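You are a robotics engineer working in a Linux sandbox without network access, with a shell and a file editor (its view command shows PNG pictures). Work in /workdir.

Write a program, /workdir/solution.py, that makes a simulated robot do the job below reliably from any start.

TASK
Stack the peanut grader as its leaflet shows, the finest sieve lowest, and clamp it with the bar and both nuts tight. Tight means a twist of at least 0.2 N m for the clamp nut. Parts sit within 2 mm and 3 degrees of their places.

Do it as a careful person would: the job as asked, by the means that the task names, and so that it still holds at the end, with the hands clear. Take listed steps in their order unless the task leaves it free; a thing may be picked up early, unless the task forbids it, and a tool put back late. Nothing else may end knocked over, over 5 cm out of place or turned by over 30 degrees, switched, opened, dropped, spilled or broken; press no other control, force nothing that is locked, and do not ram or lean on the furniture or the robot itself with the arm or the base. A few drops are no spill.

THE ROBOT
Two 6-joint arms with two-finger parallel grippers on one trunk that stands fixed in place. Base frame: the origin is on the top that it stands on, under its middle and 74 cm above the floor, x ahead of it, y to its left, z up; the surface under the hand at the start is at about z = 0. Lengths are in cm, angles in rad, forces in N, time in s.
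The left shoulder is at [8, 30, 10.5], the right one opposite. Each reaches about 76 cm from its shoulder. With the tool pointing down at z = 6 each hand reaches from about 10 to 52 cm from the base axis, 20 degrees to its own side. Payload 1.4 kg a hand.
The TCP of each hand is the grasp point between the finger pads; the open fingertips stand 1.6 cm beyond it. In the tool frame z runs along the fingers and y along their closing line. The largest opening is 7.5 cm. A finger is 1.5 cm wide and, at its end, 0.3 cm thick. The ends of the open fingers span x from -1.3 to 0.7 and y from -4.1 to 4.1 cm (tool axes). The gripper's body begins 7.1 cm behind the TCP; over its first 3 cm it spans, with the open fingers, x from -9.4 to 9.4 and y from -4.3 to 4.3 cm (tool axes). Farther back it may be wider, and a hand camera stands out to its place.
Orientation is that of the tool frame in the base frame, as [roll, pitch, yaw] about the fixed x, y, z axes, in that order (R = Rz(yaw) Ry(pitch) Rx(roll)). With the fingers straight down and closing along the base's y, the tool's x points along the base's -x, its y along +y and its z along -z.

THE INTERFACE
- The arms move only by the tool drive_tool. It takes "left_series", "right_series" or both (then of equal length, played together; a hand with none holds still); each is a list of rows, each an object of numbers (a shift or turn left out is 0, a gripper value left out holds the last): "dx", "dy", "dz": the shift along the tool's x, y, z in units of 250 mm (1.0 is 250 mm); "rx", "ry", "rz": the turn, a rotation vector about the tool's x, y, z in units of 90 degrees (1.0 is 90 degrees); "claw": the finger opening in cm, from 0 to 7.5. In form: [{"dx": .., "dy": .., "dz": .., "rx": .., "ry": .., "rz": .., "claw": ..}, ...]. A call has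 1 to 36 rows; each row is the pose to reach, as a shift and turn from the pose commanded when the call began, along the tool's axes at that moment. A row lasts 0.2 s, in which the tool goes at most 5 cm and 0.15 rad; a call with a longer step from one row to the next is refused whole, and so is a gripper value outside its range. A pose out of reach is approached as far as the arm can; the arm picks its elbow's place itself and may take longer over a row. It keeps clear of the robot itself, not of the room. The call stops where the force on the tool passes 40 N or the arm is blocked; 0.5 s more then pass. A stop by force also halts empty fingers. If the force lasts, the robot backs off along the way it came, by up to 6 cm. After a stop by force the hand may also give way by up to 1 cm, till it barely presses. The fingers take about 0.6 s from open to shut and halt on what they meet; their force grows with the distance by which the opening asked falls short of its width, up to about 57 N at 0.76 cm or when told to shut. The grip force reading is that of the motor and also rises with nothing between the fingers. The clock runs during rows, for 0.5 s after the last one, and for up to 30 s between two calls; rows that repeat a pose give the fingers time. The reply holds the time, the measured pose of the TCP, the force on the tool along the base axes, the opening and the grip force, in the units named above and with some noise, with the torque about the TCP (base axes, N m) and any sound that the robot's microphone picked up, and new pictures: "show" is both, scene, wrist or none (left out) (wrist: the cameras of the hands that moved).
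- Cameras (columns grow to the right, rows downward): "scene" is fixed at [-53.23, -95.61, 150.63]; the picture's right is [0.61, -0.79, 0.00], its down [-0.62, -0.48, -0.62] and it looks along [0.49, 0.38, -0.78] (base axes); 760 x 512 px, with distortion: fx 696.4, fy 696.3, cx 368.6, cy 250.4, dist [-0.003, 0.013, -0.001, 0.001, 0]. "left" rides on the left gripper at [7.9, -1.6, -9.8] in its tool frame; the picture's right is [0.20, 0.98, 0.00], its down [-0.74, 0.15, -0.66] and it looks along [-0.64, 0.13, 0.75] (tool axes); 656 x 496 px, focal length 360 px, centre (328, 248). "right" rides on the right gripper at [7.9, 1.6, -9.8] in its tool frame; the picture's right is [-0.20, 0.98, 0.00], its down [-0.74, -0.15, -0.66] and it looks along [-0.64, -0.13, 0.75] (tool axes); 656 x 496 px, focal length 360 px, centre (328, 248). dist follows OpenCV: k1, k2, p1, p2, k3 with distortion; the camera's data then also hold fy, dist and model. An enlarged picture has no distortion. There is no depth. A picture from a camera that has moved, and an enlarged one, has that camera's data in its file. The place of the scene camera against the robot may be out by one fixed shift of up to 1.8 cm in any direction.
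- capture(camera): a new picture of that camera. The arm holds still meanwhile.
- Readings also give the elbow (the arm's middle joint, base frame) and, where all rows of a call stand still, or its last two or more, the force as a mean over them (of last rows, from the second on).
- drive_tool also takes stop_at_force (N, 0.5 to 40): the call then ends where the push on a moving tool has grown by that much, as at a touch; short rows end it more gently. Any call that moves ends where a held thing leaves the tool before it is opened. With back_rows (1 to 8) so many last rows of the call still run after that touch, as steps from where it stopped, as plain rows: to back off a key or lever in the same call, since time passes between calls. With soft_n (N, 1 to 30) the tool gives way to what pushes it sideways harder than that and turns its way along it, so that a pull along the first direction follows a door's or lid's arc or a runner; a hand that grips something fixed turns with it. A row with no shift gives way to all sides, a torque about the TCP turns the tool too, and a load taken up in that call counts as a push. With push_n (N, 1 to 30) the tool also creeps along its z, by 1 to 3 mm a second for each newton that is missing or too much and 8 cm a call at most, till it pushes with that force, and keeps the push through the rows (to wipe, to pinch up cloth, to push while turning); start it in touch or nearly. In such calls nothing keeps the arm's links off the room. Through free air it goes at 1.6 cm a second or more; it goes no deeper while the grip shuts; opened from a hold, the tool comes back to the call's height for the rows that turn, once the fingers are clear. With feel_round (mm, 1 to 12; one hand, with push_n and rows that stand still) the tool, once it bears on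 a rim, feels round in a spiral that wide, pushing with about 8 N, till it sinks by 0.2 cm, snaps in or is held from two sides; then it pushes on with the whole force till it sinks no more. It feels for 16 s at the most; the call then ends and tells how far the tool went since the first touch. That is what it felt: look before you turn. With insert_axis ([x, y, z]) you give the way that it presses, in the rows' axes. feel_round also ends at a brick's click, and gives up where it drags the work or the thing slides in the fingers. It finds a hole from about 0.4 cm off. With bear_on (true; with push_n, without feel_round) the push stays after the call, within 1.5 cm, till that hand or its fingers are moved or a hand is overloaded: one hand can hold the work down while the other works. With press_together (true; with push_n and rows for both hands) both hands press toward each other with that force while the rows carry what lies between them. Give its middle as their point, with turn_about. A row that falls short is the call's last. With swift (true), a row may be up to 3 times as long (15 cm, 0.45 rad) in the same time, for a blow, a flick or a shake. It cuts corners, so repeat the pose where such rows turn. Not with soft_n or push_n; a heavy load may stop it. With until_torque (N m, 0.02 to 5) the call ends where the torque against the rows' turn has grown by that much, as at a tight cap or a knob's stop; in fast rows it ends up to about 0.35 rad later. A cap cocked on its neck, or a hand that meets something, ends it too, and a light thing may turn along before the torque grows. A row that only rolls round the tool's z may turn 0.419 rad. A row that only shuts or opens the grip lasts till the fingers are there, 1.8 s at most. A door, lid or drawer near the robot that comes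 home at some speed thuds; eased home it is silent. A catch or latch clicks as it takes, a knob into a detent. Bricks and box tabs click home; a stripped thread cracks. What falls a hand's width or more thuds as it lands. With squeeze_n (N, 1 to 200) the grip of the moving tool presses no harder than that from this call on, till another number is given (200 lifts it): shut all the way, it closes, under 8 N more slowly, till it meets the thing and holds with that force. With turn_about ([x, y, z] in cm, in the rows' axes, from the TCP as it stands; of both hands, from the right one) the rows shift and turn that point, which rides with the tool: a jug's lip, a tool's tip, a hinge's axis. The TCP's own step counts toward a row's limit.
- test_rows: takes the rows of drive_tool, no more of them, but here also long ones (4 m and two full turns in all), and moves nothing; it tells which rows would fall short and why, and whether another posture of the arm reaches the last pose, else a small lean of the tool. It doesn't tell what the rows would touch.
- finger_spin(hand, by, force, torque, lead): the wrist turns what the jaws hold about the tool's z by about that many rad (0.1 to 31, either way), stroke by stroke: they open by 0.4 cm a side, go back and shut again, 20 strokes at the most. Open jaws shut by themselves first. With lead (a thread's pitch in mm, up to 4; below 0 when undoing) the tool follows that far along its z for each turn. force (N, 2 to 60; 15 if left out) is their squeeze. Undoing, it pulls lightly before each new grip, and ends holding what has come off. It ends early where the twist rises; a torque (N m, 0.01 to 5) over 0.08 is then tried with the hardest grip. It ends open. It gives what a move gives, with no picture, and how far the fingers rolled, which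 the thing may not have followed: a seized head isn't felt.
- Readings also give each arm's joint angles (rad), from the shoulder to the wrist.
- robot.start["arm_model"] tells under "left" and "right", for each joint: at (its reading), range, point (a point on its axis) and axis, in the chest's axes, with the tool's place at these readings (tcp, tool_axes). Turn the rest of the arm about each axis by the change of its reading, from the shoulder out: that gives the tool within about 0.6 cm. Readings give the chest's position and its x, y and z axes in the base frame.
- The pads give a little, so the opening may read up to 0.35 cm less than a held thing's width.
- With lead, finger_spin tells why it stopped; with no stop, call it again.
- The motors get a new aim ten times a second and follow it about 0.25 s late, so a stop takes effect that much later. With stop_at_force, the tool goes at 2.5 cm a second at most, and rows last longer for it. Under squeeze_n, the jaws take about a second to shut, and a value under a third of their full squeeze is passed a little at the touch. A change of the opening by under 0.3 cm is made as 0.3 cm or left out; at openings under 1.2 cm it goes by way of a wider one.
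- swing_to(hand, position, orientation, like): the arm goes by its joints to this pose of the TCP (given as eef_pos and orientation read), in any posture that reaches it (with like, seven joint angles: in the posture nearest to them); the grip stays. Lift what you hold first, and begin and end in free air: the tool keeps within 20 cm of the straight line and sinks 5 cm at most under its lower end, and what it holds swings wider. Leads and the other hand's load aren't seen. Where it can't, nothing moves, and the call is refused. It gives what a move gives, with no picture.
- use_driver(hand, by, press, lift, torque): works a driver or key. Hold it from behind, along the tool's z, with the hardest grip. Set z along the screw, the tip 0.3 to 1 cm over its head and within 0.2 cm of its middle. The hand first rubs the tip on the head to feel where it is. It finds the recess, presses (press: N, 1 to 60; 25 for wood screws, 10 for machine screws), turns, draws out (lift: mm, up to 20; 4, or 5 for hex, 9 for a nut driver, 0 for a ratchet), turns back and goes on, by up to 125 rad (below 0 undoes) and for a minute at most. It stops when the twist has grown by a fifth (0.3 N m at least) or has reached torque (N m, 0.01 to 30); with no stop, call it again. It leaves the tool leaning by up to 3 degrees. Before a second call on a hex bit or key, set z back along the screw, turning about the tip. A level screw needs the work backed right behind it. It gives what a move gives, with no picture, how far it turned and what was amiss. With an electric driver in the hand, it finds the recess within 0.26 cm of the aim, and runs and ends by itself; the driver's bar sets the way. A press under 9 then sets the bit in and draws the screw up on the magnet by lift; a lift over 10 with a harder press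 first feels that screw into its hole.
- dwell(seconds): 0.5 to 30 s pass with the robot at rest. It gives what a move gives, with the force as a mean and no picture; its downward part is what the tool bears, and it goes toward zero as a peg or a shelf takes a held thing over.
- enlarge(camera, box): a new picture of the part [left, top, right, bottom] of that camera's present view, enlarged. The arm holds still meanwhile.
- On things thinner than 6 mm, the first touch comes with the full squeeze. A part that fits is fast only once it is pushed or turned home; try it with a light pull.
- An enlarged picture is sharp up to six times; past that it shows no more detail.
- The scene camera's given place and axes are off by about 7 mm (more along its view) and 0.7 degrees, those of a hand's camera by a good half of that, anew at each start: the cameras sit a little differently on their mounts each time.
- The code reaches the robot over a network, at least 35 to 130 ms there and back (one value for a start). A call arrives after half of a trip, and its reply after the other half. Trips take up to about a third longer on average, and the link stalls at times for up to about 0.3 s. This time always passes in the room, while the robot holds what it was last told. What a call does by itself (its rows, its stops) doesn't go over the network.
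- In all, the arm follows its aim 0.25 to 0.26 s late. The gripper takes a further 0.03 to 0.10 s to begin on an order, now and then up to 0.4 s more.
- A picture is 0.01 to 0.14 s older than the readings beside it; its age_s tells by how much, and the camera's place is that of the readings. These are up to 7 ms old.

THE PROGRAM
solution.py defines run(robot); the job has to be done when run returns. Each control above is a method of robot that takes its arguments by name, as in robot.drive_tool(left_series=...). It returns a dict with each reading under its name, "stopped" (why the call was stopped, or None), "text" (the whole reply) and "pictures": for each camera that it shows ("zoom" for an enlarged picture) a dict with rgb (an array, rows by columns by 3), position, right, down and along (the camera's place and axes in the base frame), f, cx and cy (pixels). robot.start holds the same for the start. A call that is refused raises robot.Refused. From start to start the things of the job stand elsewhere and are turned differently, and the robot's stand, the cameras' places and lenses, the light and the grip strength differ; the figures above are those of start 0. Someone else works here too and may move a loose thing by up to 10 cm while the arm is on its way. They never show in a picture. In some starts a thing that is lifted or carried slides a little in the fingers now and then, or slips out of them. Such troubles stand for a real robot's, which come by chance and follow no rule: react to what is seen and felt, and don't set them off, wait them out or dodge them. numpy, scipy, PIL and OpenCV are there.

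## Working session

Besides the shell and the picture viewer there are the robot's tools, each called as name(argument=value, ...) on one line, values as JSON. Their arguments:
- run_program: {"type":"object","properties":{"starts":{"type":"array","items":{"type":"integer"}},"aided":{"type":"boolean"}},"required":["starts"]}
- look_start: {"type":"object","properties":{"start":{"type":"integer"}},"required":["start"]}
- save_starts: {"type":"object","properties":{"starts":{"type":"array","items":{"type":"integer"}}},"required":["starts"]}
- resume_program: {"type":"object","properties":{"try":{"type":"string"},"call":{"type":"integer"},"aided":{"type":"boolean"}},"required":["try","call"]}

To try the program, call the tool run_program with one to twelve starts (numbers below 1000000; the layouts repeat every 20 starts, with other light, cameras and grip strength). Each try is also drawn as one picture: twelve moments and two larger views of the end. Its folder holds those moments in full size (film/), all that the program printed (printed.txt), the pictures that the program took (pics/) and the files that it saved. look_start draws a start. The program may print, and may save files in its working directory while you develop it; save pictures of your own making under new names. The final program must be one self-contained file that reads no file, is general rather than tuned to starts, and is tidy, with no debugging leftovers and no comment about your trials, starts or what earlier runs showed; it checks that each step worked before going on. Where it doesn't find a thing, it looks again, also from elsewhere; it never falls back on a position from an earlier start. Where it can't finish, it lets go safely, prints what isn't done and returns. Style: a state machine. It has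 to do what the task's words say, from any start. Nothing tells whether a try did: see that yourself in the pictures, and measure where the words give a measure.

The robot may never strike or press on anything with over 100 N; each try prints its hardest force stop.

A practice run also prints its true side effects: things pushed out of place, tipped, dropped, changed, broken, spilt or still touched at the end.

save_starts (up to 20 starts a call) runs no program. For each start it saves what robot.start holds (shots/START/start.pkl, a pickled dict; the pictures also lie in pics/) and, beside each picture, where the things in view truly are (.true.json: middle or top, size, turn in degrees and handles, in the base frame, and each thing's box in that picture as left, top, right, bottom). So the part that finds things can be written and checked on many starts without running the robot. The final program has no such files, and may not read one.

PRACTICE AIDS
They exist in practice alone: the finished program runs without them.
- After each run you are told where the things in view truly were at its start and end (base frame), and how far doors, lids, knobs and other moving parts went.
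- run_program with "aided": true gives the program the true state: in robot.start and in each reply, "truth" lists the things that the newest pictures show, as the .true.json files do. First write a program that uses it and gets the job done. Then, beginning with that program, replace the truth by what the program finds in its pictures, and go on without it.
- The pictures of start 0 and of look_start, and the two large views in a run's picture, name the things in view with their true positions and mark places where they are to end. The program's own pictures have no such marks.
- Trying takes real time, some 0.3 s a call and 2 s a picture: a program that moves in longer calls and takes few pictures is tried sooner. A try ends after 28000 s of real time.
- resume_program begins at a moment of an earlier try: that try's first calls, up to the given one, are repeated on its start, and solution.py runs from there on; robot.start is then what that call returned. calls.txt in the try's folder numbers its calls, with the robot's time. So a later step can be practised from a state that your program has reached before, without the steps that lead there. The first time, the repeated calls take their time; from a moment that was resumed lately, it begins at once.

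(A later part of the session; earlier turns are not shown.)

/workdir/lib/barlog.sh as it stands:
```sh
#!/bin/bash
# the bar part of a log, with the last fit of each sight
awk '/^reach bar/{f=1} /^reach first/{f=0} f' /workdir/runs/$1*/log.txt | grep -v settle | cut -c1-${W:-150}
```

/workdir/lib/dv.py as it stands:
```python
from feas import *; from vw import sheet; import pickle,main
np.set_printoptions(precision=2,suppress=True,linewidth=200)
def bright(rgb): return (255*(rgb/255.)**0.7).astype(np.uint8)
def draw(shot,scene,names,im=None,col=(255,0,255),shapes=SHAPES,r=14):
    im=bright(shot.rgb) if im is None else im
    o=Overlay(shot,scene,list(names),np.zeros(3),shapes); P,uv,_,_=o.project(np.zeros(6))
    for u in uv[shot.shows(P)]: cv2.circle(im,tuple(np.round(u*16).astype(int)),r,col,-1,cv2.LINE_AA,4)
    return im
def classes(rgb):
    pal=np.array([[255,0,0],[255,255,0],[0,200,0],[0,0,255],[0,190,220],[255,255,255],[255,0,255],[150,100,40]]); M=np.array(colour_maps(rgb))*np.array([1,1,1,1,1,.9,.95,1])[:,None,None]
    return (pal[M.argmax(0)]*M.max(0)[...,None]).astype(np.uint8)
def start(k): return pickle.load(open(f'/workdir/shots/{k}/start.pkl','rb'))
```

run_program(starts=[50,55,63,66,67,68,58], aided=true)

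```text
start 50: the program ran to its end; ended at 1482 s after 767 calls; force stops 0; side effects: none; picture: runs/039_start50/film.png
truly, at the start (base frame, cm): grader stand middle [43.9, 0.8, 11.4], turned -84.0 degrees; catch pan middle [24.1, -17.2, 2.9], turned 56.0 degrees; blue sieve middle [50.0, 29.8, 2.9], turned 145.0 degrees; green sieve middle [48.7, -34.6, 2.9], turned -105.0 degrees; yellow sieve middle [19.9, 16.8, 2.9], turned -63.0 degrees; red sieve middle [30.9, 39.1, 2.7], turned -109.0 degrees; grader lid middle [26.0, -37.4, 2.6], turned -13.0 degrees; clamp bar middle [26.2, 0.8, 1.8], turned -36.0 degrees; clamp nut middle [35.6, 16.3, 1.9], turned -125.0 degrees; clamp nut middle [47.6, -13.1, 1.9], turned 146.0 degrees; peanut grader board middle [35.0, 0.0, 0.6], turned -91.0 degrees; peanut grader leaflet middle [64.2, 0.0, 13.3], turned -90.0 degrees
truly, at the end (base frame, cm): grader stand middle [43.9, 0.8, 11.4], turned -84.0 degrees; catch pan middle [43.9, 0.9, 4.3], turned 61.0 degrees; blue sieve middle [43.8, 0.8, 7.1], turned 84.0 degrees; green sieve middle [43.8, 0.9, 9.8], turned -32.0 degrees; yellow sieve middle [43.9, 0.9, 12.6], turned -105.0 degrees; red sieve middle [43.8, 0.9, 15.3], turned 174.0 degrees; grader lid middle [43.9, 0.9, 17.8], turned 61.0 degrees; clamp bar middle [43.8, 0.8, 19.8], turned -84.0 degrees; clamp nut middle [43.2, 7.8, 21.1], turned -127.0 degrees; clamp nut middle [44.6, -6.2, 21.1], turned 112.0 degrees
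[317] grasp: the bar has moved
The grader is stacked and clamped.
END pan [-0.1   0.01  1.4 ] blu [-0.01 -0.1   4.2 ] gre [-0.11 -0.09  6.9 ] yel [-0.1   0.01  9.7 ] red [-0.11 -0.09 12.4 ] lid [-0.1   0.01 15.2 ] bar [-0.01 -0.1  18.  ] fir [-7.03  0.04 19.2 ] sec [ 7.03 -0.04 19.2 ]
built 9 tight 2 setbacks {} calls 767 t 1482.0 cpu 87

start 55: the program ran to its end; ended at 1595 s after 814 calls; force stops 0; side effects: none; picture: runs/039_start55/film.png
truly, at the start (base frame, cm): grader stand middle [39.6, -11.8, 11.4], turned -51.0 degrees; catch pan middle [20.8, -18.5, 2.9], turned 179.0 degrees; blue sieve middle [44.3, 35.7, 2.9], turned 150.0 degrees; green sieve middle [50.1, -33.9, 2.9], turned -3.0 degrees; yellow sieve middle [23.8, 15.7, 2.9], turned -180.0 degrees; red sieve middle [38.2, 12.5, 2.9], turned 174.0 degrees; grader lid middle [24.0, -31.2, 2.6], turned -163.0 degrees; clamp bar middle [23.2, -0.9, 1.8], turned -90.0 degrees; clamp nut middle [48.0, 13.5, 1.9], turned -39.0 degrees; clamp nut middle [41.0, -29.4, 1.9], turned 105.0 degrees; peanut grader board middle [35.7, -0.8, 0.6], turned -90.0 degrees; peanut grader leaflet middle [64.5, 2.0, 13.3], turned -90.0 degrees
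truly, at the end (base frame, cm): grader stand middle [39.6, -11.8, 11.4], turned -51.0 degrees; catch pan middle [39.5, -11.8, 4.3], turned 175.0 degrees; blue sieve middle [39.5, -11.8, 7.1], turned 168.0 degrees; green sieve middle [39.6, -11.9, 9.8], turned -19.0 degrees; yellow sieve middle [39.6, -11.8, 12.6], turned 107.0 degrees; red sieve middle [39.5, -11.8, 15.3], turned 125.0 degrees; grader lid middle [39.5, -11.9, 17.8], turned -84.0 degrees; clamp bar middle [39.5, -11.8, 19.8], turned -51.0 degrees; clamp nut middle [35.2, -6.4, 21.1], turned -41.0 degrees; clamp nut middle [44.0, -17.3, 21.1], turned 160.0 degrees
The grader is stacked and clamped.
END pan [-0.06 -0.08  1.4 ] blu [-0.06 -0.08  4.2 ] gre [ 0.08 -0.06  6.9 ] yel [0.  0.  9.7] red [-0.06 -0.08 12.4 ] lid [ 0.01 -0.14 15.2 ] bar [-0.06 -0.08 18.  ] fir [-6.97 -0.02 19.2 ] sec [ 7.04 -0.04 19.2 ]
built 9 tight 2 setbacks {'yellow': 2} calls 814 t 1594.9 cpu 90

start 63: the program ran to its end; ended at 906 s after 401 calls; force stops 0; side effects: none; picture: runs/039_start63/film.png
truly, at the start (base frame, cm): grader stand middle [40.1, -14.3, 11.4], turned -48.0 degrees; catch pan middle [20.4, -15.1, 2.9], turned -30.0 degrees; blue sieve middle [48.6, 15.0, 2.9], turned -99.0 degrees; green sieve middle [46.6, -49.0, 2.9], turned -52.0 degrees; yellow sieve middle [19.1, 1.1, 2.9], turned 163.0 degrees; red sieve middle [25.5, 16.5, 2.9], turned -166.0 degrees; grader lid middle [27.5, -38.9, 2.6], turned 94.0 degrees; clamp bar middle [15.6, -38.7, 0.6], turned -101.0 degrees; clamp nut middle [37.7, 15.6, 1.9], turned -121.0 degrees; clamp nut middle [38.0, -33.7, 1.9], turned 49.0 degrees; peanut grader board middle [35.1, -18.0, 0.6], turned -88.0 degrees; peanut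 grader leaflet middle [64.2, -20.0, 13.3], turned -90.0 degrees
truly, at the end (base frame, cm): grader stand middle [40.1, -14.3, 11.4], turned -48.0 degrees; catch pan middle [40.2, -14.2, 4.3], turned -111.0 degrees; blue sieve middle [40.1, -14.2, 7.1], turned -127.0 degrees; green sieve middle [40.1, -14.2, 9.8], turned -48.0 degrees; yellow sieve middle [40.1, -14.2, 12.6], turned 78.0 degrees; red sieve middle [40.0, -14.3, 15.3], turned 97.0 degrees; grader lid middle [40.1, -14.3, 17.8], turned 179.0 degrees; clamp bar middle [39.9, -15.0, 19.8], turned 42.0 degrees; clamp nut middle [37.7, 15.6, 1.9], turned -121.0 degrees; clamp nut middle [38.0, -33.7, 1.9], turned 49.0 degrees; peanut grader board middle [35.1, -18.0, 0.6], turned -88.0 degrees
[340] grasp: the fingers missed the bar
[356] reach: no grip reaches the bar
[363] reach: no grip reaches the bar
[363] reach: no grip reaches the bar
[393] reach: the bar has fallen over
[393] reach: the bar has fallen over
[400] reach: the bar has fallen over
END pan [-0.01  0.14  1.4 ] blu [-0.07  0.07  4.2 ] gre [-0.07  0.07  6.9 ] yel [-0.07  0.07  9.7 ] red [-0.07 -0.07 12.4 ] lid [ 0.  -0.  15.2] bar [ 0.39 -0.62 18.  ] fir [-23.83  18.22  -0.  ] sec [ 13.01 -14.54  -0.  ]
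built 6 tight 0 setbacks {'bar': 2} calls 401 t 905.6 cpu 140

start 66: the program ran to its end; ended at 755 s after 371 calls; force stops 0; side effects: none; picture: runs/039_start66/film.png
truly, at the start (base frame, cm): grader stand middle [44.4, 0.1, 11.4], turned -96.0 degrees; catch pan middle [28.5, -17.0, 2.9], turned -90.0 degrees; blue sieve middle [52.2, 35.7, 2.7], turned 166.0 degrees; green sieve middle [45.0, -26.3, 2.9], turned -74.0 degrees; yellow sieve middle [30.9, 7.7, 2.9], turned 90.0 degrees; red sieve middle [25.7, 33.8, 2.9], turned -157.0 degrees; grader lid middle [27.9, -37.8, 2.6], turned -116.0 degrees; clamp bar middle [13.7, 4.8, 0.6], turned -110.0 degrees; clamp nut middle [40.4, 14.1, 1.9], turned 169.0 degrees; clamp nut middle [31.2, -27.6, 1.9], turned 156.0 degrees; peanut grader board middle [37.0, 0.0, 0.6], turned -90.0 degrees; peanut grader leaflet middle [64.7, -1.4, 13.3], turned -90.0 degrees
truly, at the end (base frame, cm): grader stand middle [44.4, 0.1, 11.4], turned -96.0 degrees; catch pan middle [44.3, 0.1, 4.3], turned -58.0 degrees; blue sieve middle [44.4, 0.1, 7.1], turned 89.0 degrees; green sieve middle [44.4, 0.2, 9.8], turned -22.0 degrees; yellow sieve middle [44.4, 0.2, 12.6], turned 84.0 degrees; red sieve middle [44.3, 0.2, 15.3], turned 133.0 degrees; grader lid middle [44.3, 0.2, 17.8], turned -137.0 degrees; clamp bar middle [45.1, 4.4, 17.9], turned 40.0 degrees; clamp nut middle [40.4, 14.1, 1.9], turned 170.0 degrees; clamp nut middle [31.2, -27.6, 1.9], turned 156.0 degrees
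[328] align: the stand is out of sight
[333] align: the stand is out of sight
[338] align: the stand is out of sight
[352] grasp: the bar has moved
[362] reach: the bar has fallen over
[362] reach: the bar has fallen over
[370] reach: the bar has fallen over
END pan [ 0.01 -0.1   1.4 ] blu [0.  0.  4.2] gre [-0.1  -0.01  6.9 ] yel [-0.1  -0.01  9.7 ] red [-0.09 -0.11 12.4 ] lid [-0.09 -0.11 15.2 ] bar [-4.35  0.25 16.1 ] fir [-13.51  -5.44  -0.  ] sec [ 28.93 -10.23  -0.  ]
built 6 tight 0 setbacks {'bar': 1} calls 371 t 754.9 cpu 87

start 67: the program ran to its end; ended at 1604 s after 789 calls; force stops 0; side effects: none; picture: runs/039_start67/film.png
truly, at the start (base frame, cm): grader stand middle [42.0, 1.1, 11.4], turned -91.0 degrees; catch pan middle [25.1, -18.6, 2.9], turned -180.0 degrees; blue sieve middle [43.7, 40.1, 2.9], turned -104.0 degrees; green sieve middle [37.4, -18.1, 2.9], turned -178.0 degrees; yellow sieve middle [20.0, 18.2, 2.9], turned 118.0 degrees; red sieve middle [21.3, 35.8, 2.9], turned -91.0 degrees; grader lid middle [26.7, -33.1, 2.5], turned -151.0 degrees; clamp bar middle [24.4, -0.3, 1.8], turned 46.0 degrees; clamp nut middle [34.6, 16.2, 1.9], turned 0.0 degrees; clamp nut middle [46.8, -17.8, 1.9], turned 178.0 degrees; peanut grader board middle [33.4, 5.3, 0.6], turned -92.0 degrees; peanut grader leaflet middle [63.9, 7.2, 13.3], turned -91.0 degrees
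truly, at the end (base frame, cm): grader stand middle [42.0, 1.1, 11.4], turned -91.0 degrees; catch pan middle [41.9, 1.1, 4.3], turned -132.0 degrees; blue sieve middle [41.9, 1.0, 7.1], turned -178.0 degrees; green sieve middle [42.0, 1.1, 9.8], turned -138.0 degrees; yellow sieve middle [42.0, 1.1, 12.6], turned 89.0 degrees; red sieve middle [41.9, 1.1, 15.3], turned 169.0 degrees; grader lid middle [42.0, 1.1, 17.8], turned -90.0 degrees; clamp bar middle [41.9, 1.0, 19.8], turned -91.0 degrees; clamp nut middle [41.8, -5.9, 21.1], turned -3.0 degrees; clamp nut middle [42.1, 8.1, 21.1], turned -88.0 degrees
[299] align: the stand is out of sight
[304] align: the stand is out of sight
[309] align: the stand is out of sight
The grader is stacked and clamped.
END pan [ 0.  -0.1  1.4] blu [ 0.1 -0.1  4.2] gre [0.  0.  6.9] yel [0.  0.  9.7] red [ 0.  -0.1 12.4] lid [ 0.   0.  15.2] bar [ 0.1 -0.1 18. ] fir [ 7.   -0.08 19.2 ] sec [-7.   -0.02 19.2 ]
built 9 tight 2 setbacks {} calls 789 t 1603.6 cpu 100

start 68: the program ran to its end; ended at 1446 s after 720 calls; force stops 0; side effects: none; picture: runs/039_start68/film.png
truly, at the start (base frame, cm): grader stand middle [43.8, 5.6, 11.4], turned -91.0 degrees; catch pan middle [16.2, -5.9, 2.5], turned -12.0 degrees; blue sieve middle [39.9, 42.4, 2.9], turned 15.0 degrees; green sieve middle [46.5, -24.9, 2.9], turned -172.0 degrees; yellow sieve middle [28.5, 26.3, 2.9], turned 151.0 degrees; red sieve middle [20.1, 41.5, 2.9], turned -153.0 degrees; grader lid middle [20.4, -21.4, 2.6], turned 175.0 degrees; clamp bar middle [20.1, 5.7, 1.8], turned 164.0 degrees; clamp nut middle [49.0, 23.9, 1.9], turned -13.0 degrees; clamp nut middle [37.7, -10.3, 1.9], turned 117.0 degrees; peanut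 grader board middle [35.5, 7.8, 0.6], turned -89.0 degrees; peanut grader leaflet middle [64.2, 10.0, 13.3], turned -90.0 degrees
truly, at the end (base frame, cm): grader stand middle [43.8, 5.5, 11.4], turned -91.0 degrees; catch pan middle [43.7, 5.6, 4.3], turned -103.0 degrees; blue sieve middle [43.7, 5.5, 7.1], turned -112.0 degrees; green sieve middle [43.6, 5.5, 9.8], turned -117.0 degrees; yellow sieve middle [43.6, 5.5, 12.6], turned 91.0 degrees; red sieve middle [43.5, 5.6, 15.3], turned 108.0 degrees; grader lid middle [43.5, 5.6, 17.8], turned -126.0 degrees; clamp bar middle [43.7, 5.6, 19.8], turned -91.0 degrees; clamp nut middle [43.9, 12.5, 21.1], turned 4.0 degrees; clamp nut middle [43.6, -1.4, 21.1], turned 165.0 degrees
[295] align: the stand is out of sight
[300] align: the stand is out of sight
The grader is stacked and clamped.
END pan [-0.1 -0.1  1.4] blu [ 0.  -0.1  4.2] gre [ 0.  -0.2  6.9] yel [ 0.  -0.2  9.7] red [-0.09 -0.3  12.4 ] lid [-0.09 -0.3  15.2 ] bar [-0.1 -0.1 18. ] fir [-7.   -0.02 19.2 ] sec [ 6.9  -0.08 19.2 ]
built 9 tight 2 setbacks {} calls 720 t 1446.1 cpu 86

start 58: the program ran to its end; ended at 644 s after 315 calls; force stops 0; side effects: none; picture: runs/039_start58/film.png
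truly, at the start (base frame, cm): grader stand middle [36.0, -20.3, 11.4], turned -90.0 degrees; catch pan middle [20.5, -39.0, 2.9], turned -95.0 degrees; blue sieve middle [50.2, 18.3, 2.5], turned -137.0 degrees; green sieve middle [41.5, -46.9, 2.9], turned -179.0 degrees; yellow sieve middle [27.5, -3.2, 2.9], turned -90.0 degrees; red sieve middle [29.8, 12.1, 2.9], turned -60.0 degrees; grader lid middle [23.9, -54.1, 2.6], turned 171.0 degrees; clamp bar middle [19.6, -16.3, 1.8], turned 146.0 degrees; clamp nut middle [19.5, 8.9, 1.9], turned -16.0 degrees; clamp nut middle [36.5, -33.5, 1.9], turned -50.0 degrees; peanut grader board middle [36.0, -20.3, 0.6], turned -90.0 degrees; peanut grader leaflet middle [65.0, -19.1, 13.3], turned -90.0 degrees
truly, at the end (base frame, cm): grader stand middle [36.0, -20.3, 11.4], turned -90.0 degrees; catch pan middle [35.9, -20.2, 4.3], turned 62.0 degrees; blue sieve middle [35.9, -20.2, 7.1], turned -178.0 degrees; green sieve middle [35.9, -20.2, 9.8], turned -77.0 degrees; yellow sieve middle [36.0, -20.2, 12.6], turned -73.0 degrees; red sieve middle [35.9, -20.3, 15.3], turned -62.0 degrees; grader lid middle [36.0, -20.3, 17.8], turned -129.0 degrees; clamp bar middle [36.1, -20.1, 19.8], turned 138.0 degrees; clamp nut middle [19.5, 8.9, 1.9], turned -16.0 degrees; clamp nut middle [36.5, -33.5, 1.9], turned -50.0 degrees; peanut grader board middle [36.0, -20.3, 0.6], turned -90.0 degrees
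[280] grasp: the fingers missed the bar
[289] grasp: the fingers missed the bar
[300] reach: the bar has fallen over
[300] reach: the bar has fallen over
[307] reach: no grip reaches the bar
[307] reach: no grip reaches the bar
[314] reach: no grip reaches the bar
END pan [-0.1 -0.1  1.4] blu [-0.1 -0.1  4.2] gre [-0.1 -0.1  6.9] yel [-0.1  0.   9.7] red [ 0.  -0.1 12.4] lid [ 0.   0.  15.2] bar [-0.2  0.1 18. ] fir [-29.2 -16.5  -0. ] sec [13.2  0.5 -0. ]
built 6 tight 0 setbacks {} calls 315 t 643.7 cpu 77
```

```bash
cd /workdir; W=150 lib/barlog.sh 039_start58 | head -52; echo ------; W=150 lib/barlog.sh 039_start63 | head -50
```

```text
reach bar [249] t=471 cpu=54 real=669
    plan bar right lean 45 side 1.0 pick -34 place [-39.94  45.  ] final False goal [ 36.   -20.29  19.15] slant 0
        fit 594 s106 bar ev 1.00 cl 1.27 m 0.83 seen 0.48 step [ 0.21 -0.24 -0.22] [ 0.01 -0.05 -0.88]
        fit 595 s106 bar ev 1.02 cl 1.26 m 0.79 seen 0.48 step [ 0.05 -0.08 -0.15] [ 0.14  0.68 -0.02]
        fit 596 s106 bar ev 1.01 cl 1.27 m 0.83 seen 0.48 step [ 0.03 -0.03 -0.02] [-0.06 -0.02  0.02]
        fit 597 s106 first nut ev -1.00 cl -1.00 m 0.00 seen 0.00 step [0. 0. 0.] [0. 0. 0.]
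        fit 598 s106 second nut ev 1.05 cl 1.60 m 0.72 seen 0.73 step [ 0.04 -0.37 -0.12] [-0.57 -1.    0.  ]
grasp bar [252] t=478 cpu=55 real=676
        fit 599 s107 bar ev 1.13 cl 1.35 m 0.77 seen 0.52 step [-0.13  0.07  0.02] [-0.2  -0.55  0.32]
        fit 600 s107 bar ev 1.11 cl 1.34 m 0.77 seen 0.52 step [-0.07  0.03 -0.07] [ 0.36 -0.13  0.1 ]
    shut [256] 2.31
        fit 601 s108 bar ev 1.02 cl 1.53 m 0.98 seen 0.57 step [-0.22  0.16  0.03] [-0.62 -0.27 -0.07]
carry bar [258] t=486 cpu=55 real=689
        fit 602 s109 bar ev 0.97 cl 1.41 m 0.85 seen 0.56 step [-0.01  0.02 -0.  ] [-0.11  0.14 -0.2 ]
        fit 603 s109 bar ev 0.99 cl 1.46 m 0.89 seen 0.56 step [-0.06  0.06  0.  ] [-0.01  0.21 -0.29]
        fit 604 s109 posts+ ev 0.37 cl 0.44 m 0.73 seen 0.20 step [-0.14  0.11  0.  ] [ 0.05  0.55 -0.68]
    sight [260] [ 0.04  0.1  -2.3 ] [-0.02  0.46 -0.25] load [ 3.1   0.02 -0.53] F [-4.3, -4.0, -6.4] TRUE [-0.1  -0.2  20.25] tilt 0
align bar [260] t=493 cpu=56 real=700
        fit 605 s110 bar ev 0.99 cl 1.46 m 0.89 seen 0.56 step [0.   0.01 0.  ] [-0.03  0.04 -0.28]
        fit 606 s110 posts+ ev 0.33 cl 0.43 m 0.71 seen 0.20 step [ 0.06  0.06 -0.08] [ 0.26  0.27 -0.9 ]
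    sight [261] [ 0.13  0.   -2.41] [ 0.15  0.3  -0.61] load [ 3.1   0.02 -0.53] F [-4.1, -2.7, -6.1] TRUE [-0.1  -0.2  20.25] tilt 0
        fit 607 s111 bar ev 0.96 cl 1.47 m 0.92 seen 0.56 step [0.   0.01 0.  ] [-0.05 -0.01 -0.25]
        fit 608 s111 posts+ ev 0.46 cl 0.66 m 0.75 seen 0.31 step [-0.06 -0.    0.03] [ 0.12  0.38 -0.3 ]
    sight [265] [-0.08 -0.   -0.3 ] [-0.02  0.16  0.49] load [ 3.1   0.02 -0.53] F [-1.0, 1.1, -4.3] TRUE [-0.1   0.   18.25] tilt 0
lower bar [265] t=499 cpu=56 real=710
        fit 609 s112 bar ev 0.97 cl 1.50 m 0.91 seen 0.58 step [0.01 0.01 0.  ] [ 0.06 -0.03 -0.23]
        fit 610 s112 posts+ ev 0.48 cl 0.66 m 0.66 seen 0.34 step [-0.1  -0.03  0.02] [ 0.04  0.43 -0.38]
        fit 611 s112 posts+ ev 0.49 cl 0.68 m 0.69 seen 0.34 step [-0.18 -0.05  0.02] [-0.04  0.74 -0.5 ]
    sight [267] [-0.09  0.01  0.03] [-0.32  0.92 -0.14] load [ 3.1   0.02 -0.53] F [4.4, 4.8, 3.8] TRUE [ 0.    0.   17.95] tilt 0
    relax [267] twist -0.06 F [4.4, 4.8, 3.8] grip 58.7
release bar [268] t=503 cpu=57 real=722
        fit 612 s113 bar ev 0.93 cl 1.41 m 0.88 seen 0.55 step [ 0.14 -0.08 -0.06] [-0.14  0.18 -0.07]
reach bar [271] t=506 cpu=57 real=728
    plan bar left lean 70 side -1.0 pick -41 place [-90.41  70.  ] final True goal [ 36.07 -20.26  19.2 ] slant 0
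        fit 613 s114 bar ev 1.21 cl 2.36 m 0.91 seen 1.00 step [-0.08 -0.01  0.08] [0.02 0.12 0.65]
        fit 614 s114 first nut ev -1.00 cl -1.00 m 0.00 seen 0.00 step [0. 0. 0.] [0. 0. 0.]
        fit 615 s114 second nut ev -1.00 cl -1.00 m 0.00 seen 0.00 step [0. 0. 0.] [0. 0. 0.]
grasp bar [275] t=520 cpu=57 real=738
        fit 616 s115 bar ev 1.10 cl 1.89 m 0.88 seen 0.68 step [ 0.63  0.96 -0.06] [0.42 0.35 7.52]
    shut [280] 0.0
  TROUBLE the fingers missed the bar
recover bar [280] t=526 cpu=58 real=750
reach bar [282] t=530 cpu=58 real=755
    plan bar left lean 70 side -1.0 pick -32 place [-90.41  70.  ] final True goal [ 36.07 -20.26  19.2 ] slant 0
        fit 617 s116 bar ev 1.40 cl 2.50 m 0.91 seen 1.00 step [-0.45 -0.65  0.04] [-0.09 -0.38 -9.06]
        fit 618 s116 first nut ev -1.00 cl -1.00 m 0.00 seen 0.00 step [0. 0. 0.] [0. 0. 0.]
        fit 619 s116 second nut ev -1.00 cl -1.00 m 0.00 seen 0.00 step [0. 0. 0.] [0. 0. 0.]
grasp bar [285] t=543 cpu=58 real=764
        fit 620 s117 bar ev 0.71 cl 2.24 m 0.94 seen 1.00 step [0.8  0.83 0.16] [-0.43 -0.25  6.96]
    shut [289] 0.0
  TROUBLE the fingers missed the bar
recover bar [289] t=549 cpu=58 real=775
------
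reach bar [304] t=596 cpu=79 real=831
    plan bar right lean 35 side 1.0 pick -103 place [-10.07  35.  ] final False goal [ 40.13 -15.42  19.15] slant 0
        fit 828 s121 bar ev 0.68 cl 1.29 m 0.88 seen 0.51 step [-0.17 -0.54  0.23] [-0.04  0.49 -0.56]
        fit 829 s121 bar ev 0.68 cl 1.26 m 0.84 seen 0.51 step [-0.12 -0.27  0.12] [-0.39  0.28  0.33]
        fit 830 s121 bar ev 0.68 cl 1.28 m 0.88 seen 0.51 step [ 0.03  0.06 -0.53] [-5.4   3.29 -0.01]
        fit 831 s121 bar ev 0.68 cl 1.29 m 0.89 seen 0.51 step [-0.    0.01  0.01] [ 0.11  0.28 -0.01]
        fit 832 s121 first nut ev -1.00 cl -1.00 m 0.00 seen 0.00 step [0. 0. 0.] [0. 0. 0.]
        fit 833 s121 second nut ev -1.00 cl -1.00 m 0.00 seen 0.00 step [0. 0. 0.] [0. 0. 0.]
grasp bar [308] t=626 cpu=80 real=852
        fit 834 s122 bar ev 0.62 cl 1.19 m 0.90 seen 0.46 step [-0.04 -0.02 -0.11] [0.05 0.4  0.2 ]
        fit 835 s122 bar ev 0.62 cl 1.17 m 0.86 seen 0.46 step [-0.12 -0.31  0.03] [-0.43 -0.11  0.19]
        fit 836 s122 bar ev 0.62 cl 1.19 m 0.90 seen 0.46 step [ 0.01  0.05 -0.66] [-5.54  3.62  0.11]
    shut [314] 2.32
        fit 837 s123 bar ev 0.16 cl 0.87 m 0.88 seen 0.38 step [-0.04 -0.01 -0.11] [-1.73 -0.15  0.85]
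carry bar [316] t=637 cpu=80 real=863
        fit 838 s124 bar ev 0.93 cl 1.13 m 0.94 seen 0.39 step [-0.   -0.02  0.01] [0.07 0.15 0.63]
        fit 839 s124 posts+ ev 0.42 cl 0.58 m 0.80 seen 0.24 step [ 0.17 -0.23 -0.12] [-0.44 -0.05 -0.74]
    sight [318] [ 0.14 -0.2  -2.54] [-0.42 -0.58  0.21] load [ 3.1  -0.05  0.4 ] F [-1.9, -0.4, -0.7] TRUE [-0.35 -0.09 20.45] tilt 0
align bar [318] t=644 cpu=81 real=875
        fit 840 s125 bar ev 0.92 cl 1.12 m 0.95 seen 0.38 step [ 0.   -0.02  0.  ] [ 0.08 -0.    0.66]
        fit 841 s125 posts+ ev 0.42 cl 0.59 m 0.81 seen 0.24 step [ 0.15 -0.22 -0.11] [-0.46 -0.01 -0.64]
    sight [319] [ 0.12 -0.19 -2.53] [-0.52 -0.66  0.16] load [ 3.1  -0.05  0.4 ] F [-2.0, 0.4, 0.2] TRUE [-0.35 -0.09 20.45] tilt 0
        fit 842 s126 bar ev 0.86 cl 1.03 m 0.85 seen 0.38 step [ 0.   -0.02  0.01] [ 0.09 -0.15  0.75]
        fit 843 s126 bar ev 0.86 cl 1.03 m 0.85 seen 0.38 step [ 0.02 -0.03  0.  ] [ 0.32 -0.23  0.79]
        fit 844 s126 posts+ ev 0.60 cl 0.68 m 0.80 seen 0.26 step [ 0.19 -0.18 -0.1 ] [-0.19  0.03 -0.64]
    sight [326] [ 0.03 -0.05 -0.5 ] [ 0.15  0.18 -0.03] load [ 3.09 -0.05  0.4 ] F [-5.8, -1.9, -7.0] TRUE [-0.21 -0.08 18.35] tilt 0
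lower bar [326] t=655 cpu=82 real=890
        fit 845 s127 bar ev 0.82 cl 0.98 m 0.80 seen 0.38 step [-0.   -0.02  0.  ] [0.17 0.17 0.7 ]
        fit 846 s127 bar ev 0.82 cl 1.03 m 0.85 seen 0.39 step [ 0.01 -0.03 -0.  ] [0.35 0.22 0.65]
        fit 847 s127 posts+ ev 0.59 cl 0.69 m 0.81 seen 0.27 step [ 0.15 -0.12 -0.07] [-0.02 -0.01 -0.39]
    sight [328] [-0.05 -0.12 -0.07] [-0.45  0.5   0.06] load [ 3.07 -0.05  0.39] F [5.9, 4.5, 5.7] TRUE [-0.14 -0.01 17.95] tilt 0
    relax [328] twist -0.06 F [5.9, 4.5, 5.7] grip 59.1
release bar [329] t=659 cpu=82 real=904
        fit 848 s128 bar ev 0.76 cl 1.09 m 0.80 seen 0.47 step [ 0.17 -0.05 -0.09] [-0.06  0.98 -0.26]
reach bar [332] t=662 cpu=82 real=908
    plan bar left lean 70 side -1.0 pick -11 place [-50.49  70.  ] final True goal [ 40.31 -15.41  19.2 ] slant 0
        fit 849 s129 bar ev 0.98 cl 1.69 m 0.71 seen 0.92 step [-0.47  0.37  0.24] [-0.29 -0.41  0.63]
        fit 850 s129 first nut ev -1.00 cl -1.00 m 0.00 seen 0.00 step [0. 0. 0.] [0. 0. 0.]
        fit 851 s129 second nut ev -1.00 cl -1.00 m 0.00 seen 0.00 step [0. 0. 0.] [0. 0. 0.]
grasp bar [336] t=676 cpu=83 real=919
        fit 852 s130 bar ev 0.78 cl 1.93 m 0.93 seen 0.84 step [-0.08  0.29 -0.29] [-0.1   2.91  2.63]
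    shut [340] 0.0
  TROUBLE the fingers missed the bar
recover bar [340] t=682 cpu=83 real=928
reach bar [342] t=686 cpu=83 real=933
    plan bar left lean 70 side -1.0 pick -8 place [-50.49  70.  ] final True goal [ 40.31 -15.41  19.2 ] slant 0
        fit 853 s131 bar ev 0.92 cl 2.00 m 0.94 seen 0.97 step [ 0.   -0.94  0.12] [7.33 2.86 3.8 ]
        fit 854 s131 first nut ev -1.00 cl -1.00 m 0.00 seen 0.00 step [0. 0. 0.] [0. 0. 0.]
        fit 855 s131 second nut ev -1.00 cl -1.00 m 0.00 seen 0.00 step [0. 0. 0.] [0. 0. 0.]
reach bar [345] t=699 cpu=84 real=943
```

```bash
cd /workdir; ls -l --time-style=full-iso runs/039_*/log.txt | cut -c30-; tail -n 1 runs/039_start50/log.txt | cut -c1-100; grep -h "^finish" runs/039*/log.txt; W=150 lib/barlog.sh 039_start68 | sed -n '/lean 70/,$p' | head -48 | grep -v nut
```

```text
00 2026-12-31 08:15:40.328405897 +0000 runs/039_start50/log.txt
59 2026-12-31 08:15:55.224406525 +0000 runs/039_start55/log.txt
30 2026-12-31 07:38:28.764311773 +0000 runs/039_start58/log.txt
87 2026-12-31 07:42:59.196323180 +0000 runs/039_start63/log.txt
21 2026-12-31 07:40:35.216317107 +0000 runs/039_start66/log.txt
89 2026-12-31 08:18:47.932413810 +0000 runs/039_start67/log.txt
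65 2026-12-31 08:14:12.104402176 +0000 runs/039_start68/log.txt
report second nut [766] t=1482 cpu=87 real=3101
finish second nut [765] t=1477 cpu=87 real=3096
finish second nut [812] t=1589 cpu=90 real=3132
finish second nut [787] t=1597 cpu=100 real=3304
finish second nut [718] t=1439 cpu=86 real=3027
    plan bar right lean 70 side -1.0 pick -13 place [87.68 70.  ] final True goal [45.36  5.37 19.2 ] slant 0
        fit 689 s113 bar ev 1.19 cl 2.18 m 0.86 seen 0.95 step [-0.12 -0.09  0.09] [-0.15  0.01 -0.52]
grasp bar [278] t=533 cpu=55 real=713
        fit 692 s114 bar ev 0.71 cl 2.35 m 0.88 seen 1.00 step [-0.01 -0.59  0.04] [ 0.47  0.28 -3.51]
    shut [283] 2.35
        fit 693 s115 bar ev 0.94 cl 1.75 m 0.80 seen 0.84 step [ 0.12 -0.05 -0.43] [-0.09 -0.33 -1.28]
carry bar [285] t=542 cpu=56 real=726
        fit 694 s116 bar ev 0.92 cl 1.77 m 0.82 seen 0.85 step [ 0.02  0.   -0.  ] [-0.15  0.   -0.98]
        fit 695 s116 bar ev 0.91 cl 1.76 m 0.82 seen 0.85 step [0.03 0.02 0.01] [-0.17  0.05 -1.  ]
        fit 696 s116 posts+ ev 0.32 cl 0.70 m 0.55 seen 0.48 step [ 0.22 -0.28 -0.17] [-0.07  0.27  0.04]
        fit 697 s116 posts+ ev 0.43 cl 0.74 m 0.55 seen 0.48 step [ 0.02 -0.22 -0.15] [0.15 0.89 0.12]
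    sight [287] [-2.27 -0.23 -4.28] [-0.12  0.34 -0.21] load [ 0.26 -0.08  4.57] F [-10.6, -1.2, -7.0] TRUE [-0.14  2.3  22.15] tilt 0
align bar [287] t=549 cpu=56 real=735
        fit 698 s117 bar ev 0.88 cl 1.72 m 0.81 seen 0.85 step [0.02 0.   0.  ] [-0.02 -0.04 -1.  ]
        fit 699 s117 bar ev 0.88 cl 1.74 m 0.82 seen 0.85 step [0.03 0.02 0.01] [-0.02  0.02 -1.05]
        fit 700 s117 posts+ ev 0.38 cl 0.77 m 0.60 seen 0.48 step [ 0.1  -0.21 -0.14] [-0.01  0.37 -0.04]
        fit 701 s117 posts+ ev 0.41 cl 0.76 m 0.57 seen 0.48 step [-0.   -0.19 -0.12] [ 0.09  0.69 -0.03]
    sight [288] [-2.3  -0.25 -4.29] [-0.07  0.42 -0.1 ] load [ 0.25 -0.09  4.6 ] F [-10.3, -2.0, -7.2] TRUE [-0.14  2.3  22.15] tilt 0
        fit 702 s118 bar ev 0.93 cl 1.84 m 0.87 seen 0.85 step [ 0.03  0.   -0.  ] [-0.03 -0.16 -0.95]
        fit 703 s118 bar ev 0.92 cl 1.84 m 0.87 seen 0.85 step [0.03 0.02 0.01] [-0.04 -0.21 -0.95]
        fit 704 s118 posts+ ev 0.17 cl 0.77 m 0.58 seen 0.53 step [ 0.03 -0.27 -0.12] [ 0.    0.43 -0.25]
        fit 705 s118 posts+ ev 0.19 cl 0.77 m 0.57 seen 0.53 step [-0.12 -0.23 -0.1 ] [ 0.13  0.91 -0.24]
        fit 706 s118 stand+ ev -0.04 cl 0.34 m 0.66 seen 0.22 step [-0.19 -0.19 -0.1 ] [ 0.21  1.15 -0.25]
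        fit 707 s118 stand+ ev -0.04 cl 0.33 m 0.65 seen 0.22 step [-0.01  0.01  0.  ] [ 0.01  0.04 -0.  ]
        fit 708 s118 stand+ ev -0.52 cl -0.02 m 0.21 seen 0.29 step [0.68 1.6  0.71] [-1.54  4.21 -2.75]
        fit 709 s118 stand+ ev -0.17 cl 0.12 m 0.40 seen 0.19 step [ 1.26 -1.75 -0.78] [ 0.47  5.67 -1.47]
        fit 710 s118 stand+ ev -0.05 cl 0.12 m 0.24 seen 0.31 step [-6.96  2.29 -0.41] [-0.64 -2.72 -2.38]
        fit 711 s118 stand+ ev 0.34 cl 0.25 m 0.30 seen 0.27 step [-1.37  1.04 -0.28] [-0.24 -0.18  2.65]
        fit 712 s118 stand+ ev 0.67 cl 0.30 m 0.26 seen 0.29 step [ 0.22 -1.7  -1.81] [ 0.56  3.14 -1.98]
        fit 713 s118 stand+ ev 0.68 cl 0.30 m 0.24 seen 0.29 step [-0.07 -0.12  0.01] [-0.08  0.22 -0.06]
        fit 714 s118 stand+ ev 0.26 cl 0.22 m 0.31 seen 0.25 step [ 1.57 -0.42 -2.8 ] [ 3.44 -0.86  6.67]
        fit 715 s118 stand+ ev 0.59 cl 0.26 m 0.21 seen 0.29 step [0.   0.39 0.85] [-1.27 -1.01 -3.23]
  TROUBLE the stand is out of sight
recover bar [295] t=558 cpu=58 real=749
        fit 716 s119 bar ev 0.94 cl 1.78 m 0.81 seen 0.85 step [ 0.02  0.   -0.  ] [-0.06 -0.1  -0.87]
        fit 717 s119 bar ev 0.92 cl 1.81 m 0.85 seen 0.85 step [ 0.01 -0.02 -0.03] [ 0.1  -0.17 -0.96]
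carry bar [297] t=562 cpu=58 real=754
        fit 718 s120 bar ev 0.92 cl 1.76 m 0.82 seen 0.85 step [ 0.01 -0.   -0.  ] [-0.03 -0.15 -0.88]
        fit 719 s120 bar ev 0.93 cl 1.77 m 0.81 seen 0.85 step [0.03 0.04 0.03] [-0.21 -0.14 -0.81]
        fit 720 s120 posts+ ev 0.18 cl 0.77 m 0.57 seen 0.53 step [-0.11 -0.13 -0.05] [0.01 0.3  0.02]
        fit 721 s120 posts+ ev 0.19 cl 0.77 m 0.56 seen 0.53 step [-0.23 -0.06 -0.05] [0.11 0.66 0.04]
        fit 722 s120 stand+ ev -0.01 cl 0.35 m 0.66 seen 0.23 step [ 0.02  0.44 -0.16] [ 0.97 -0.14 -0.05]
        fit 723 s120 stand+ ev 0.09 cl 0.35 m 0.62 seen 0.23 step [-0.02  0.08 -0.01] [-0.05  0.18  0.42]
        fit 724 s120 stand+ ev 0.08 cl 0.05 m 0.19 seen 0.13 step [ 0.63 -1.33 -2.44] [-0.6   1.41 -3.59]
        fit 725 s120 stand+ ev 0.08 cl 0.07 m 0.42 seen 0.07 step [ 0.21 -0.39 -0.24] [ 0.41  1.06 -0.22]
        fit 726 s120 stand+ ev -0.21 cl 0.01 m 0.21 seen 0.24 step [-1.86  3.35 -2.63] [-4.55 -2.86  7.45]
```

```bash
cd /workdir; python lib/vf.py 039_start68 704 s118 692 702; awk '/^find bar/{f=1} f' runs/039_start58/log.txt | grep -v "^  *fit" | cut -c1-120 | head; awk '/^find bar/{f=1} f' runs/039_start58/log.txt | grep "fit" | awk '{print $2,$3,$6,$10,$12}' | sort -k3 -n -r | head -8
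```

```text
find bar [291] t=552 cpu=58 real=782
reach bar [299] t=583 cpu=64 real=811
  TROUBLE the bar has fallen over
recover bar [300] t=593 cpu=64 real=818
reach bar [300] t=593 cpu=64 real=818
  TROUBLE the bar has fallen over
recover bar [300] t=593 cpu=64 real=818
find bar [300] t=593 cpu=64 real=818
reach bar [306] t=603 cpu=70 real=833
  TROUBLE no grip reaches the bar
735 s121 1.32 0.48 1.00
901 s127 1.23 0.37 1.00
902 s127 1.22 0.38 1.00
769 s122 1.20 0.50 0.89
751 s122 1.19 0.53 0.91
933 s127 1.16 0.59 1.00
932 s127 1.15 0.61 1.00
768 s122 1.13 0.44 0.93
```

View /workdir/view/a.png

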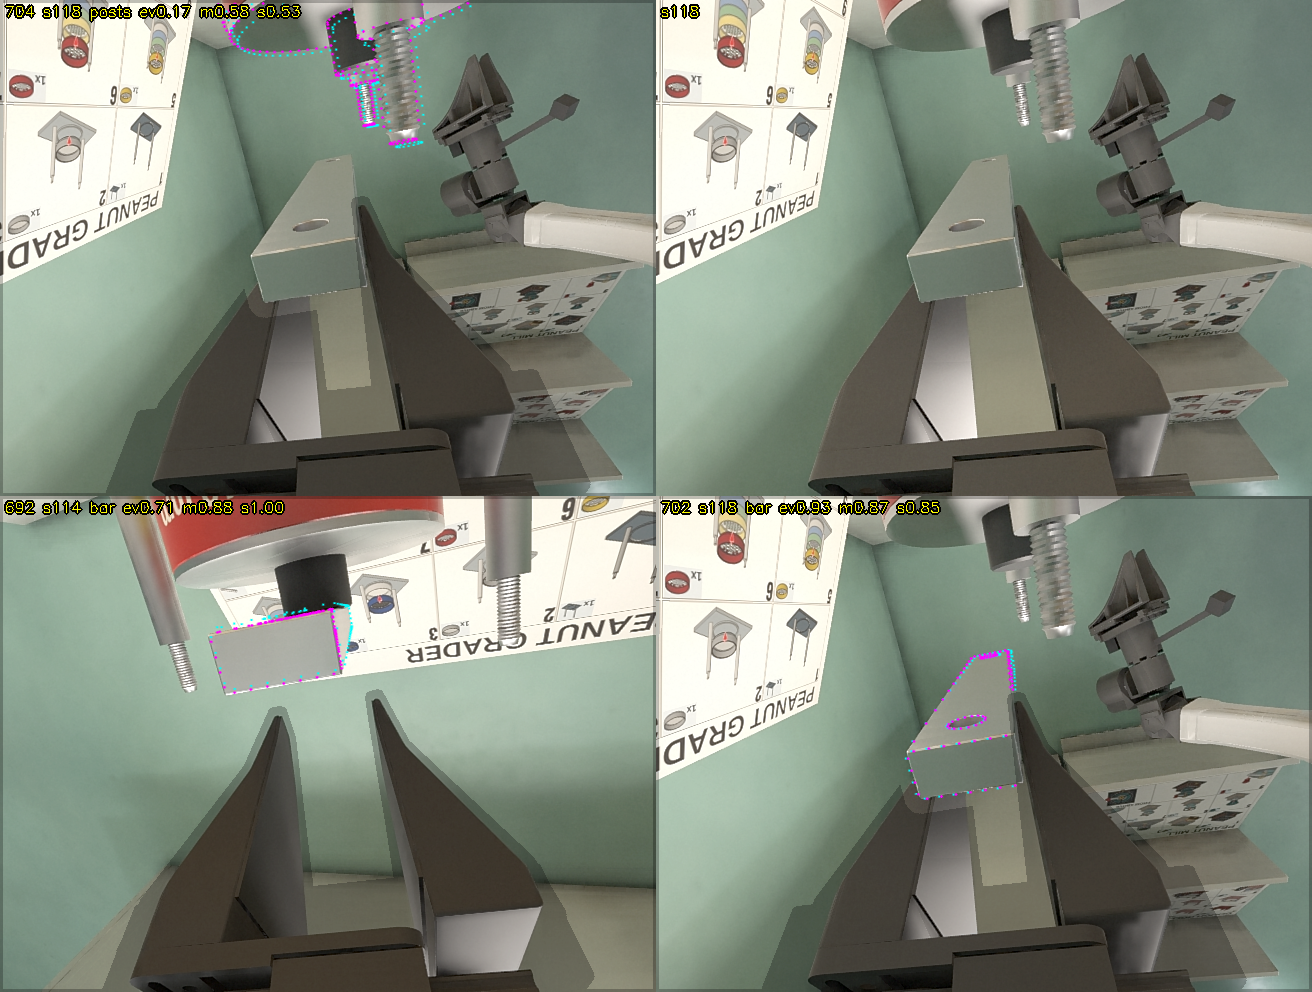

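```bash
cd /workdir; python lib/vf.py 039_start58 s119 s120 735 751 901 933; sed -n 1,171p src/30_world.py
```

```text
# ---------------------------------------------------------------------------------------------------
# What stands where, and how the hands get about in it

ROOMY = 4.0
CLUTTER = BOARD_TOP + RING_HEIGHT
CEILING = 58.0
MAST = [Tube(0, 6.0, 0, 9), Tube(0, 4.0, 0, 80)]
ARM_FOOT = [Box(4.5, 10.0, 0, 1.2)]
ARM_COLUMN = [Tube(0, 6.8, 0, 16)]
LEAFLET = [Box(23.0, 1.0, 0, 33.0)]
LEAFLET_SLOPE = 33 * DEG
WORK_MIDDLE, WORK_HALF = np.array([33.0, -7.0]), np.array([27.0, 56.0])
UNKNOWN = [Box(14.0, 70.0, 0, BOARD_TOP + POST_TOP)]


@dataclass
class Load:
    """A thing in the hand, with its pose in the tool's frame."""
    name: str
    frame: np.ndarray
    measured: bool = False


@dataclass
class World:
    arms: dict = field(default_factory=dict)
    things: dict = field(default_factory=dict)
    built: list = field(default_factory=list)
    empty_places: list = field(default_factory=list)

    def supposing(self, name, frame):
        """The world as it would be with a thing in another pose or, without one, gone."""
        things = {other: at for other, at in (self.things | {name: frame}).items() if at is not None}
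        return replace(self, things=things)

    def leaflet(self):
        """The frame of the leaflet, were it to stand right behind the board."""
        board = self.things["board"]
        along = wrap(bearing(board[:3, 0]) + np.pi / 2, np.pi) - np.pi / 2
        return flat(*board[:2, 3], 0, along) @ pose(turn(0, -LEAFLET_SLOPE), [0, BOARD_HALF[1] + 1, 0])

    def is_open(self, name, frames):
        """Whether a part can lie in these poses: not in another thing's place, and not where a close look showed none."""
        shape, centres = SHAPES[name], centre_of(name, frames)
        along, behind, _ = np.moveaxis(apply(inverse(self.leaflet()), centres), -1, 0)
        free = (centres[..., 2] > -1) & ((behind < -2.8) | (np.abs(along) > LEAFLET[0].half_x))
        known = [(other, centre_of(other, at)) for other, at in self.things.items() if other != name]
        for other, centre in known + self.empty_places:
            if SHAPES[other].height == shape.height and other in PARTS:
                free &= norm(centres - centre) > min(2.2, 0.45 * shape.radius + 0.9)
        for other, _ in known:
            solids, at = SHAPES[other].solids, self.things[other]
            on_top = (centres[..., 2] > at[2, 3] + shape.height / 2 + 0.5) | (other == "board")
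            aside = distance(solids, at, centres * [1, 1, 0] + (at[2, 3] + 0.3) * UP) > 0.5 * shape.radius * shape.round
            free &= (on_top | aside) & (distance(solids, at, centres) > -0.3)
        return free

    def sinking(self, name):
        """How far a thing seems to be sunk into the board or the table, which is an error of sight."""
        balls = SHAPES[name].balls
        points = apply(self.things[name], balls[:, :3])
        ground = BOARD_TOP * (edge_gap(self.things["board"], points) > 0.5)
        return max(0.0, (ground + balls[:, 3] - points[:, 2]).max())

    def bearers(self, frame):
        """The stand and what is stacked on it, if the pose lies on them."""
        stand = self.things["stand"]
        if frame[2, 3] < stand[2, 3] + 1 or norm(frame[:2, 3] - stand[:2, 3]) > 10:
            return set()
        return {name for name, at in self.things.items()
                if name != "board" and at[2, 3] < frame[2, 3] and norm(at[:2, 3] - stand[:2, 3]) < 2}

    def obstacles(self, arm):
        """Name, solids, frame, radius and height of all that this arm must keep off."""
        for name, frame in self.things.items():
            shape = SHAPES[name]
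            yield name, shape.solids, frame, shape.radius, shape.height + shape.radius * slant(frame)
        yield "mast", MAST, np.eye(4), 6, 80
        for other in self.arms.values():
            base = arm_base(other.hand) * [1, 1, 0]
            yield "foot", ARM_FOOT, flat(*base), 11, 1.2
            way = (other.tool[:3, 3] - base) * [1, 1, 0]
            if other is arm:
                yield "column", ARM_COLUMN, flat(*base), 7, 16
            else:
                half = norm(way) / 2 + 8
                yield "arm", [Box(half, 7.0, 0, 55)], flat(*(base + way / 2), bearing(way)), half + 4, 55
        if "board" in self.things:
            yield "leaflet", LEAFLET, self.leaflet(), 32, 30
        else:
            yield "unknown", UNKNOWN, flat(40, 0, 0), 75, 22

    def clearance(self, arm, tools, opening, load=None, touch=None, floor=0.0):
        """How far the arm and its load stay from everything and from its joints' limits, up to ROOMY.

        With touch (the things that the fingers are meant to meet), the fingers may also come near the table.
        """
        tools = np.asarray(tools)
        joints = joints_for(arm.hand, tools.reshape(-1, 4, 4))
        result = np.minimum(ROOMY, joint_room(joints - arm.offsets))
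        live = np.flatnonzero(result > -8)
        fingers, body = finger_balls(opening), body_balls(arm.hand, opening)
        balls = [fingers, body]
        if load is not None:
            carried = SHAPES[load.name].balls
            balls.append(np.column_stack([apply(load.frame, carried[:, :3]), carried[:, 3]]))
        balls = np.vstack(balls)
        links, link_sizes = link_balls(skeleton(arm.hand, joints[live])[1])
        points = np.concatenate([apply(tools.reshape(-1, 4, 4)[live], balls[:, :3]), links], 1)
        sizes = np.r_[balls[:, 3], link_sizes]
        is_finger, is_link = np.arange(len(sizes)) < len(fingers), np.arange(len(sizes)) >= len(balls)
        to_floor = np.where(is_finger & (touch is not None), 8.0, 1.0)
        x, y, bottom = points[..., 0], points[..., 1], points[..., 2] - sizes
        middle = self.things["board"][1, 3] if "board" in self.things else np.nan
        walls = np.min([np.fmax(middle + 60, 42) - y, y - np.fmin(middle - 70, -42), CEILING - points[..., 2]], axis=0)
        gaps = np.minimum((bottom - floor * ~is_link) * to_floor, walls - sizes)
        for name, solids, frame, radius, height in self.obstacles(arm):
            if load is not None and name == load.name:
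                continue
            reach = radius + ROOMY + sizes
            if name in ("column", "foot"):
                reach[is_link] = 0
            elif touch is not None and name in touch:
                reach[is_finger] = 0
            near = np.nonzero((bottom < frame[2, 3] + height + ROOMY) & (np.abs(x - frame[0, 3]) < reach)
                              & (np.abs(y - frame[1, 3]) < reach))
            gap = distance(solids, frame, points[near]) - sizes[near[1]]
            gaps[near] = np.minimum(gaps[near], gap * to_floor[near[1]] if name == "board" else gap)
        camera = points[:, len(fingers) + len(body) - 1, None]
        own = (norm(camera - links[:, :8]) - link_sizes[:8]).min(1, initial=99) - 2.5
        result[live] = np.minimum(result[live], np.minimum(gaps.min(1), own))
        return result.reshape(tools.shape[:-2])

    def route(self, arm, goal, want):
        """A way for the tool to the goal, short and, with a load, low, with the room wanted or as near to it as can be."""
        ends = np.array([to_params(arm.tool), to_params(goal)])
        scale = np.array([1, 1, 1, 13, 15, 15])

        def trace(vias, count):
            corners = np.concatenate([np.tile(ends[0], (len(vias), 1, 1)), vias, np.tile(ends[1], (len(vias), 1, 1))], 1)
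            marks = np.cumsum(np.pad(norm(np.diff(corners, axis=1) * scale) + 1e-6, ((0, 0), (1, 0))), 1)
            along = marks[:, -1:] * np.linspace(0, 1, count + 1)
            shares = np.clip((along[..., None] - marks[:, None, :-1]) / np.diff(marks)[:, None], 0, 1)
            return ends[0] + shares @ np.diff(corners, axis=1), along

        def judge(vias, count, want):
            params, along = trace(vias, count)
            room = self.clearance(arm, from_params(params), arm.opening, arm.load, floor=CLUTTER + 0.8 - want)
            need = np.minimum(want, np.minimum(room[:, :1] + 0.3 * along, room[:, -1:] + 0.3 * (along[:, -1:] - along)))
            lack = np.maximum(need - room, 0)
            cost = along[:, -1] * (1 + 30 * (lack ** 2).mean(1)) + 30 * lack.max(1)
            return cost + (0 if arm.load is None else 2 * params[..., 2].mean(1)), lack.max(1), along[:, -1]

        thirds = ends[0] + np.array([[1 / 3], [2 / 3]]) * (ends[1] - ends[0])
        back = np.array([np.r_[-tool[:3, 2], 0, 0, 0] for tool in (arm.tool, goal)])
        vias = np.array([thirds] + [ends + [0, 0, rise, 0, 0.02 * rise, 0] for rise in (3, 6, 10, 15)]
                        + [ends + 3 * back, ends + 8 * back])
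        jitter = np.array([6, 6, 5, 0.3, 0.15, 0.03])
        length = norm((ends[1] - ends[0]) * scale)
        for attempt in range(30):
            count, wanted = int(length / 2.5) + 8, max(1.1, want - 0.12 * max(0, attempt - 3))
            cost, _, lengths = judge(vias, count, wanted)
            order = np.argsort(cost)[:10]
            best, length = vias[order[:1]], lengths[order[0]]
            if attempt not in (1, 2) and judge(best, 3 * count, wanted)[1][0] < 0.25 + 0.015 * attempt:
                return from_params(trace(best, int(length / 2.2) + 1)[0][0, 1:])
            noise = RANDOM.normal(size=(130, 2, 6)) * jitter * RANDOM.choice([0.25, 0.6, 1.3, 2.2], (130, 1, 1))
            vias = np.concatenate([vias[order], vias[RANDOM.choice(order, 130)] + noise])
        raise Trouble(f"the {arm.hand} hand finds no free way")

Traceback (most recent call last):
  File "/workdir/lib/vf.py", line 29, in <module>
    if x[0]=='s': im,l=bright(load_shot(d,int(x[1:]),np.eye(4)).rgb),x
                              ~~~~~~~~~^^^^^^^^^^^^^^^^^^^^^^^^
  File "/workdir/lib/vf.py", line 12, in load_shot
    s=pickle.load(open(f'{d}/s{sid}.pkl','rb')); rgb=cv2.imdecode(s['jpg'],1)
                  ~~~~^^^^^^^^^^^^^^^^^^^^^^^^
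FileNotFoundError: [Errno 2] No such file or directory: '/workdir/runs/039_start58/s119.pkl'
```

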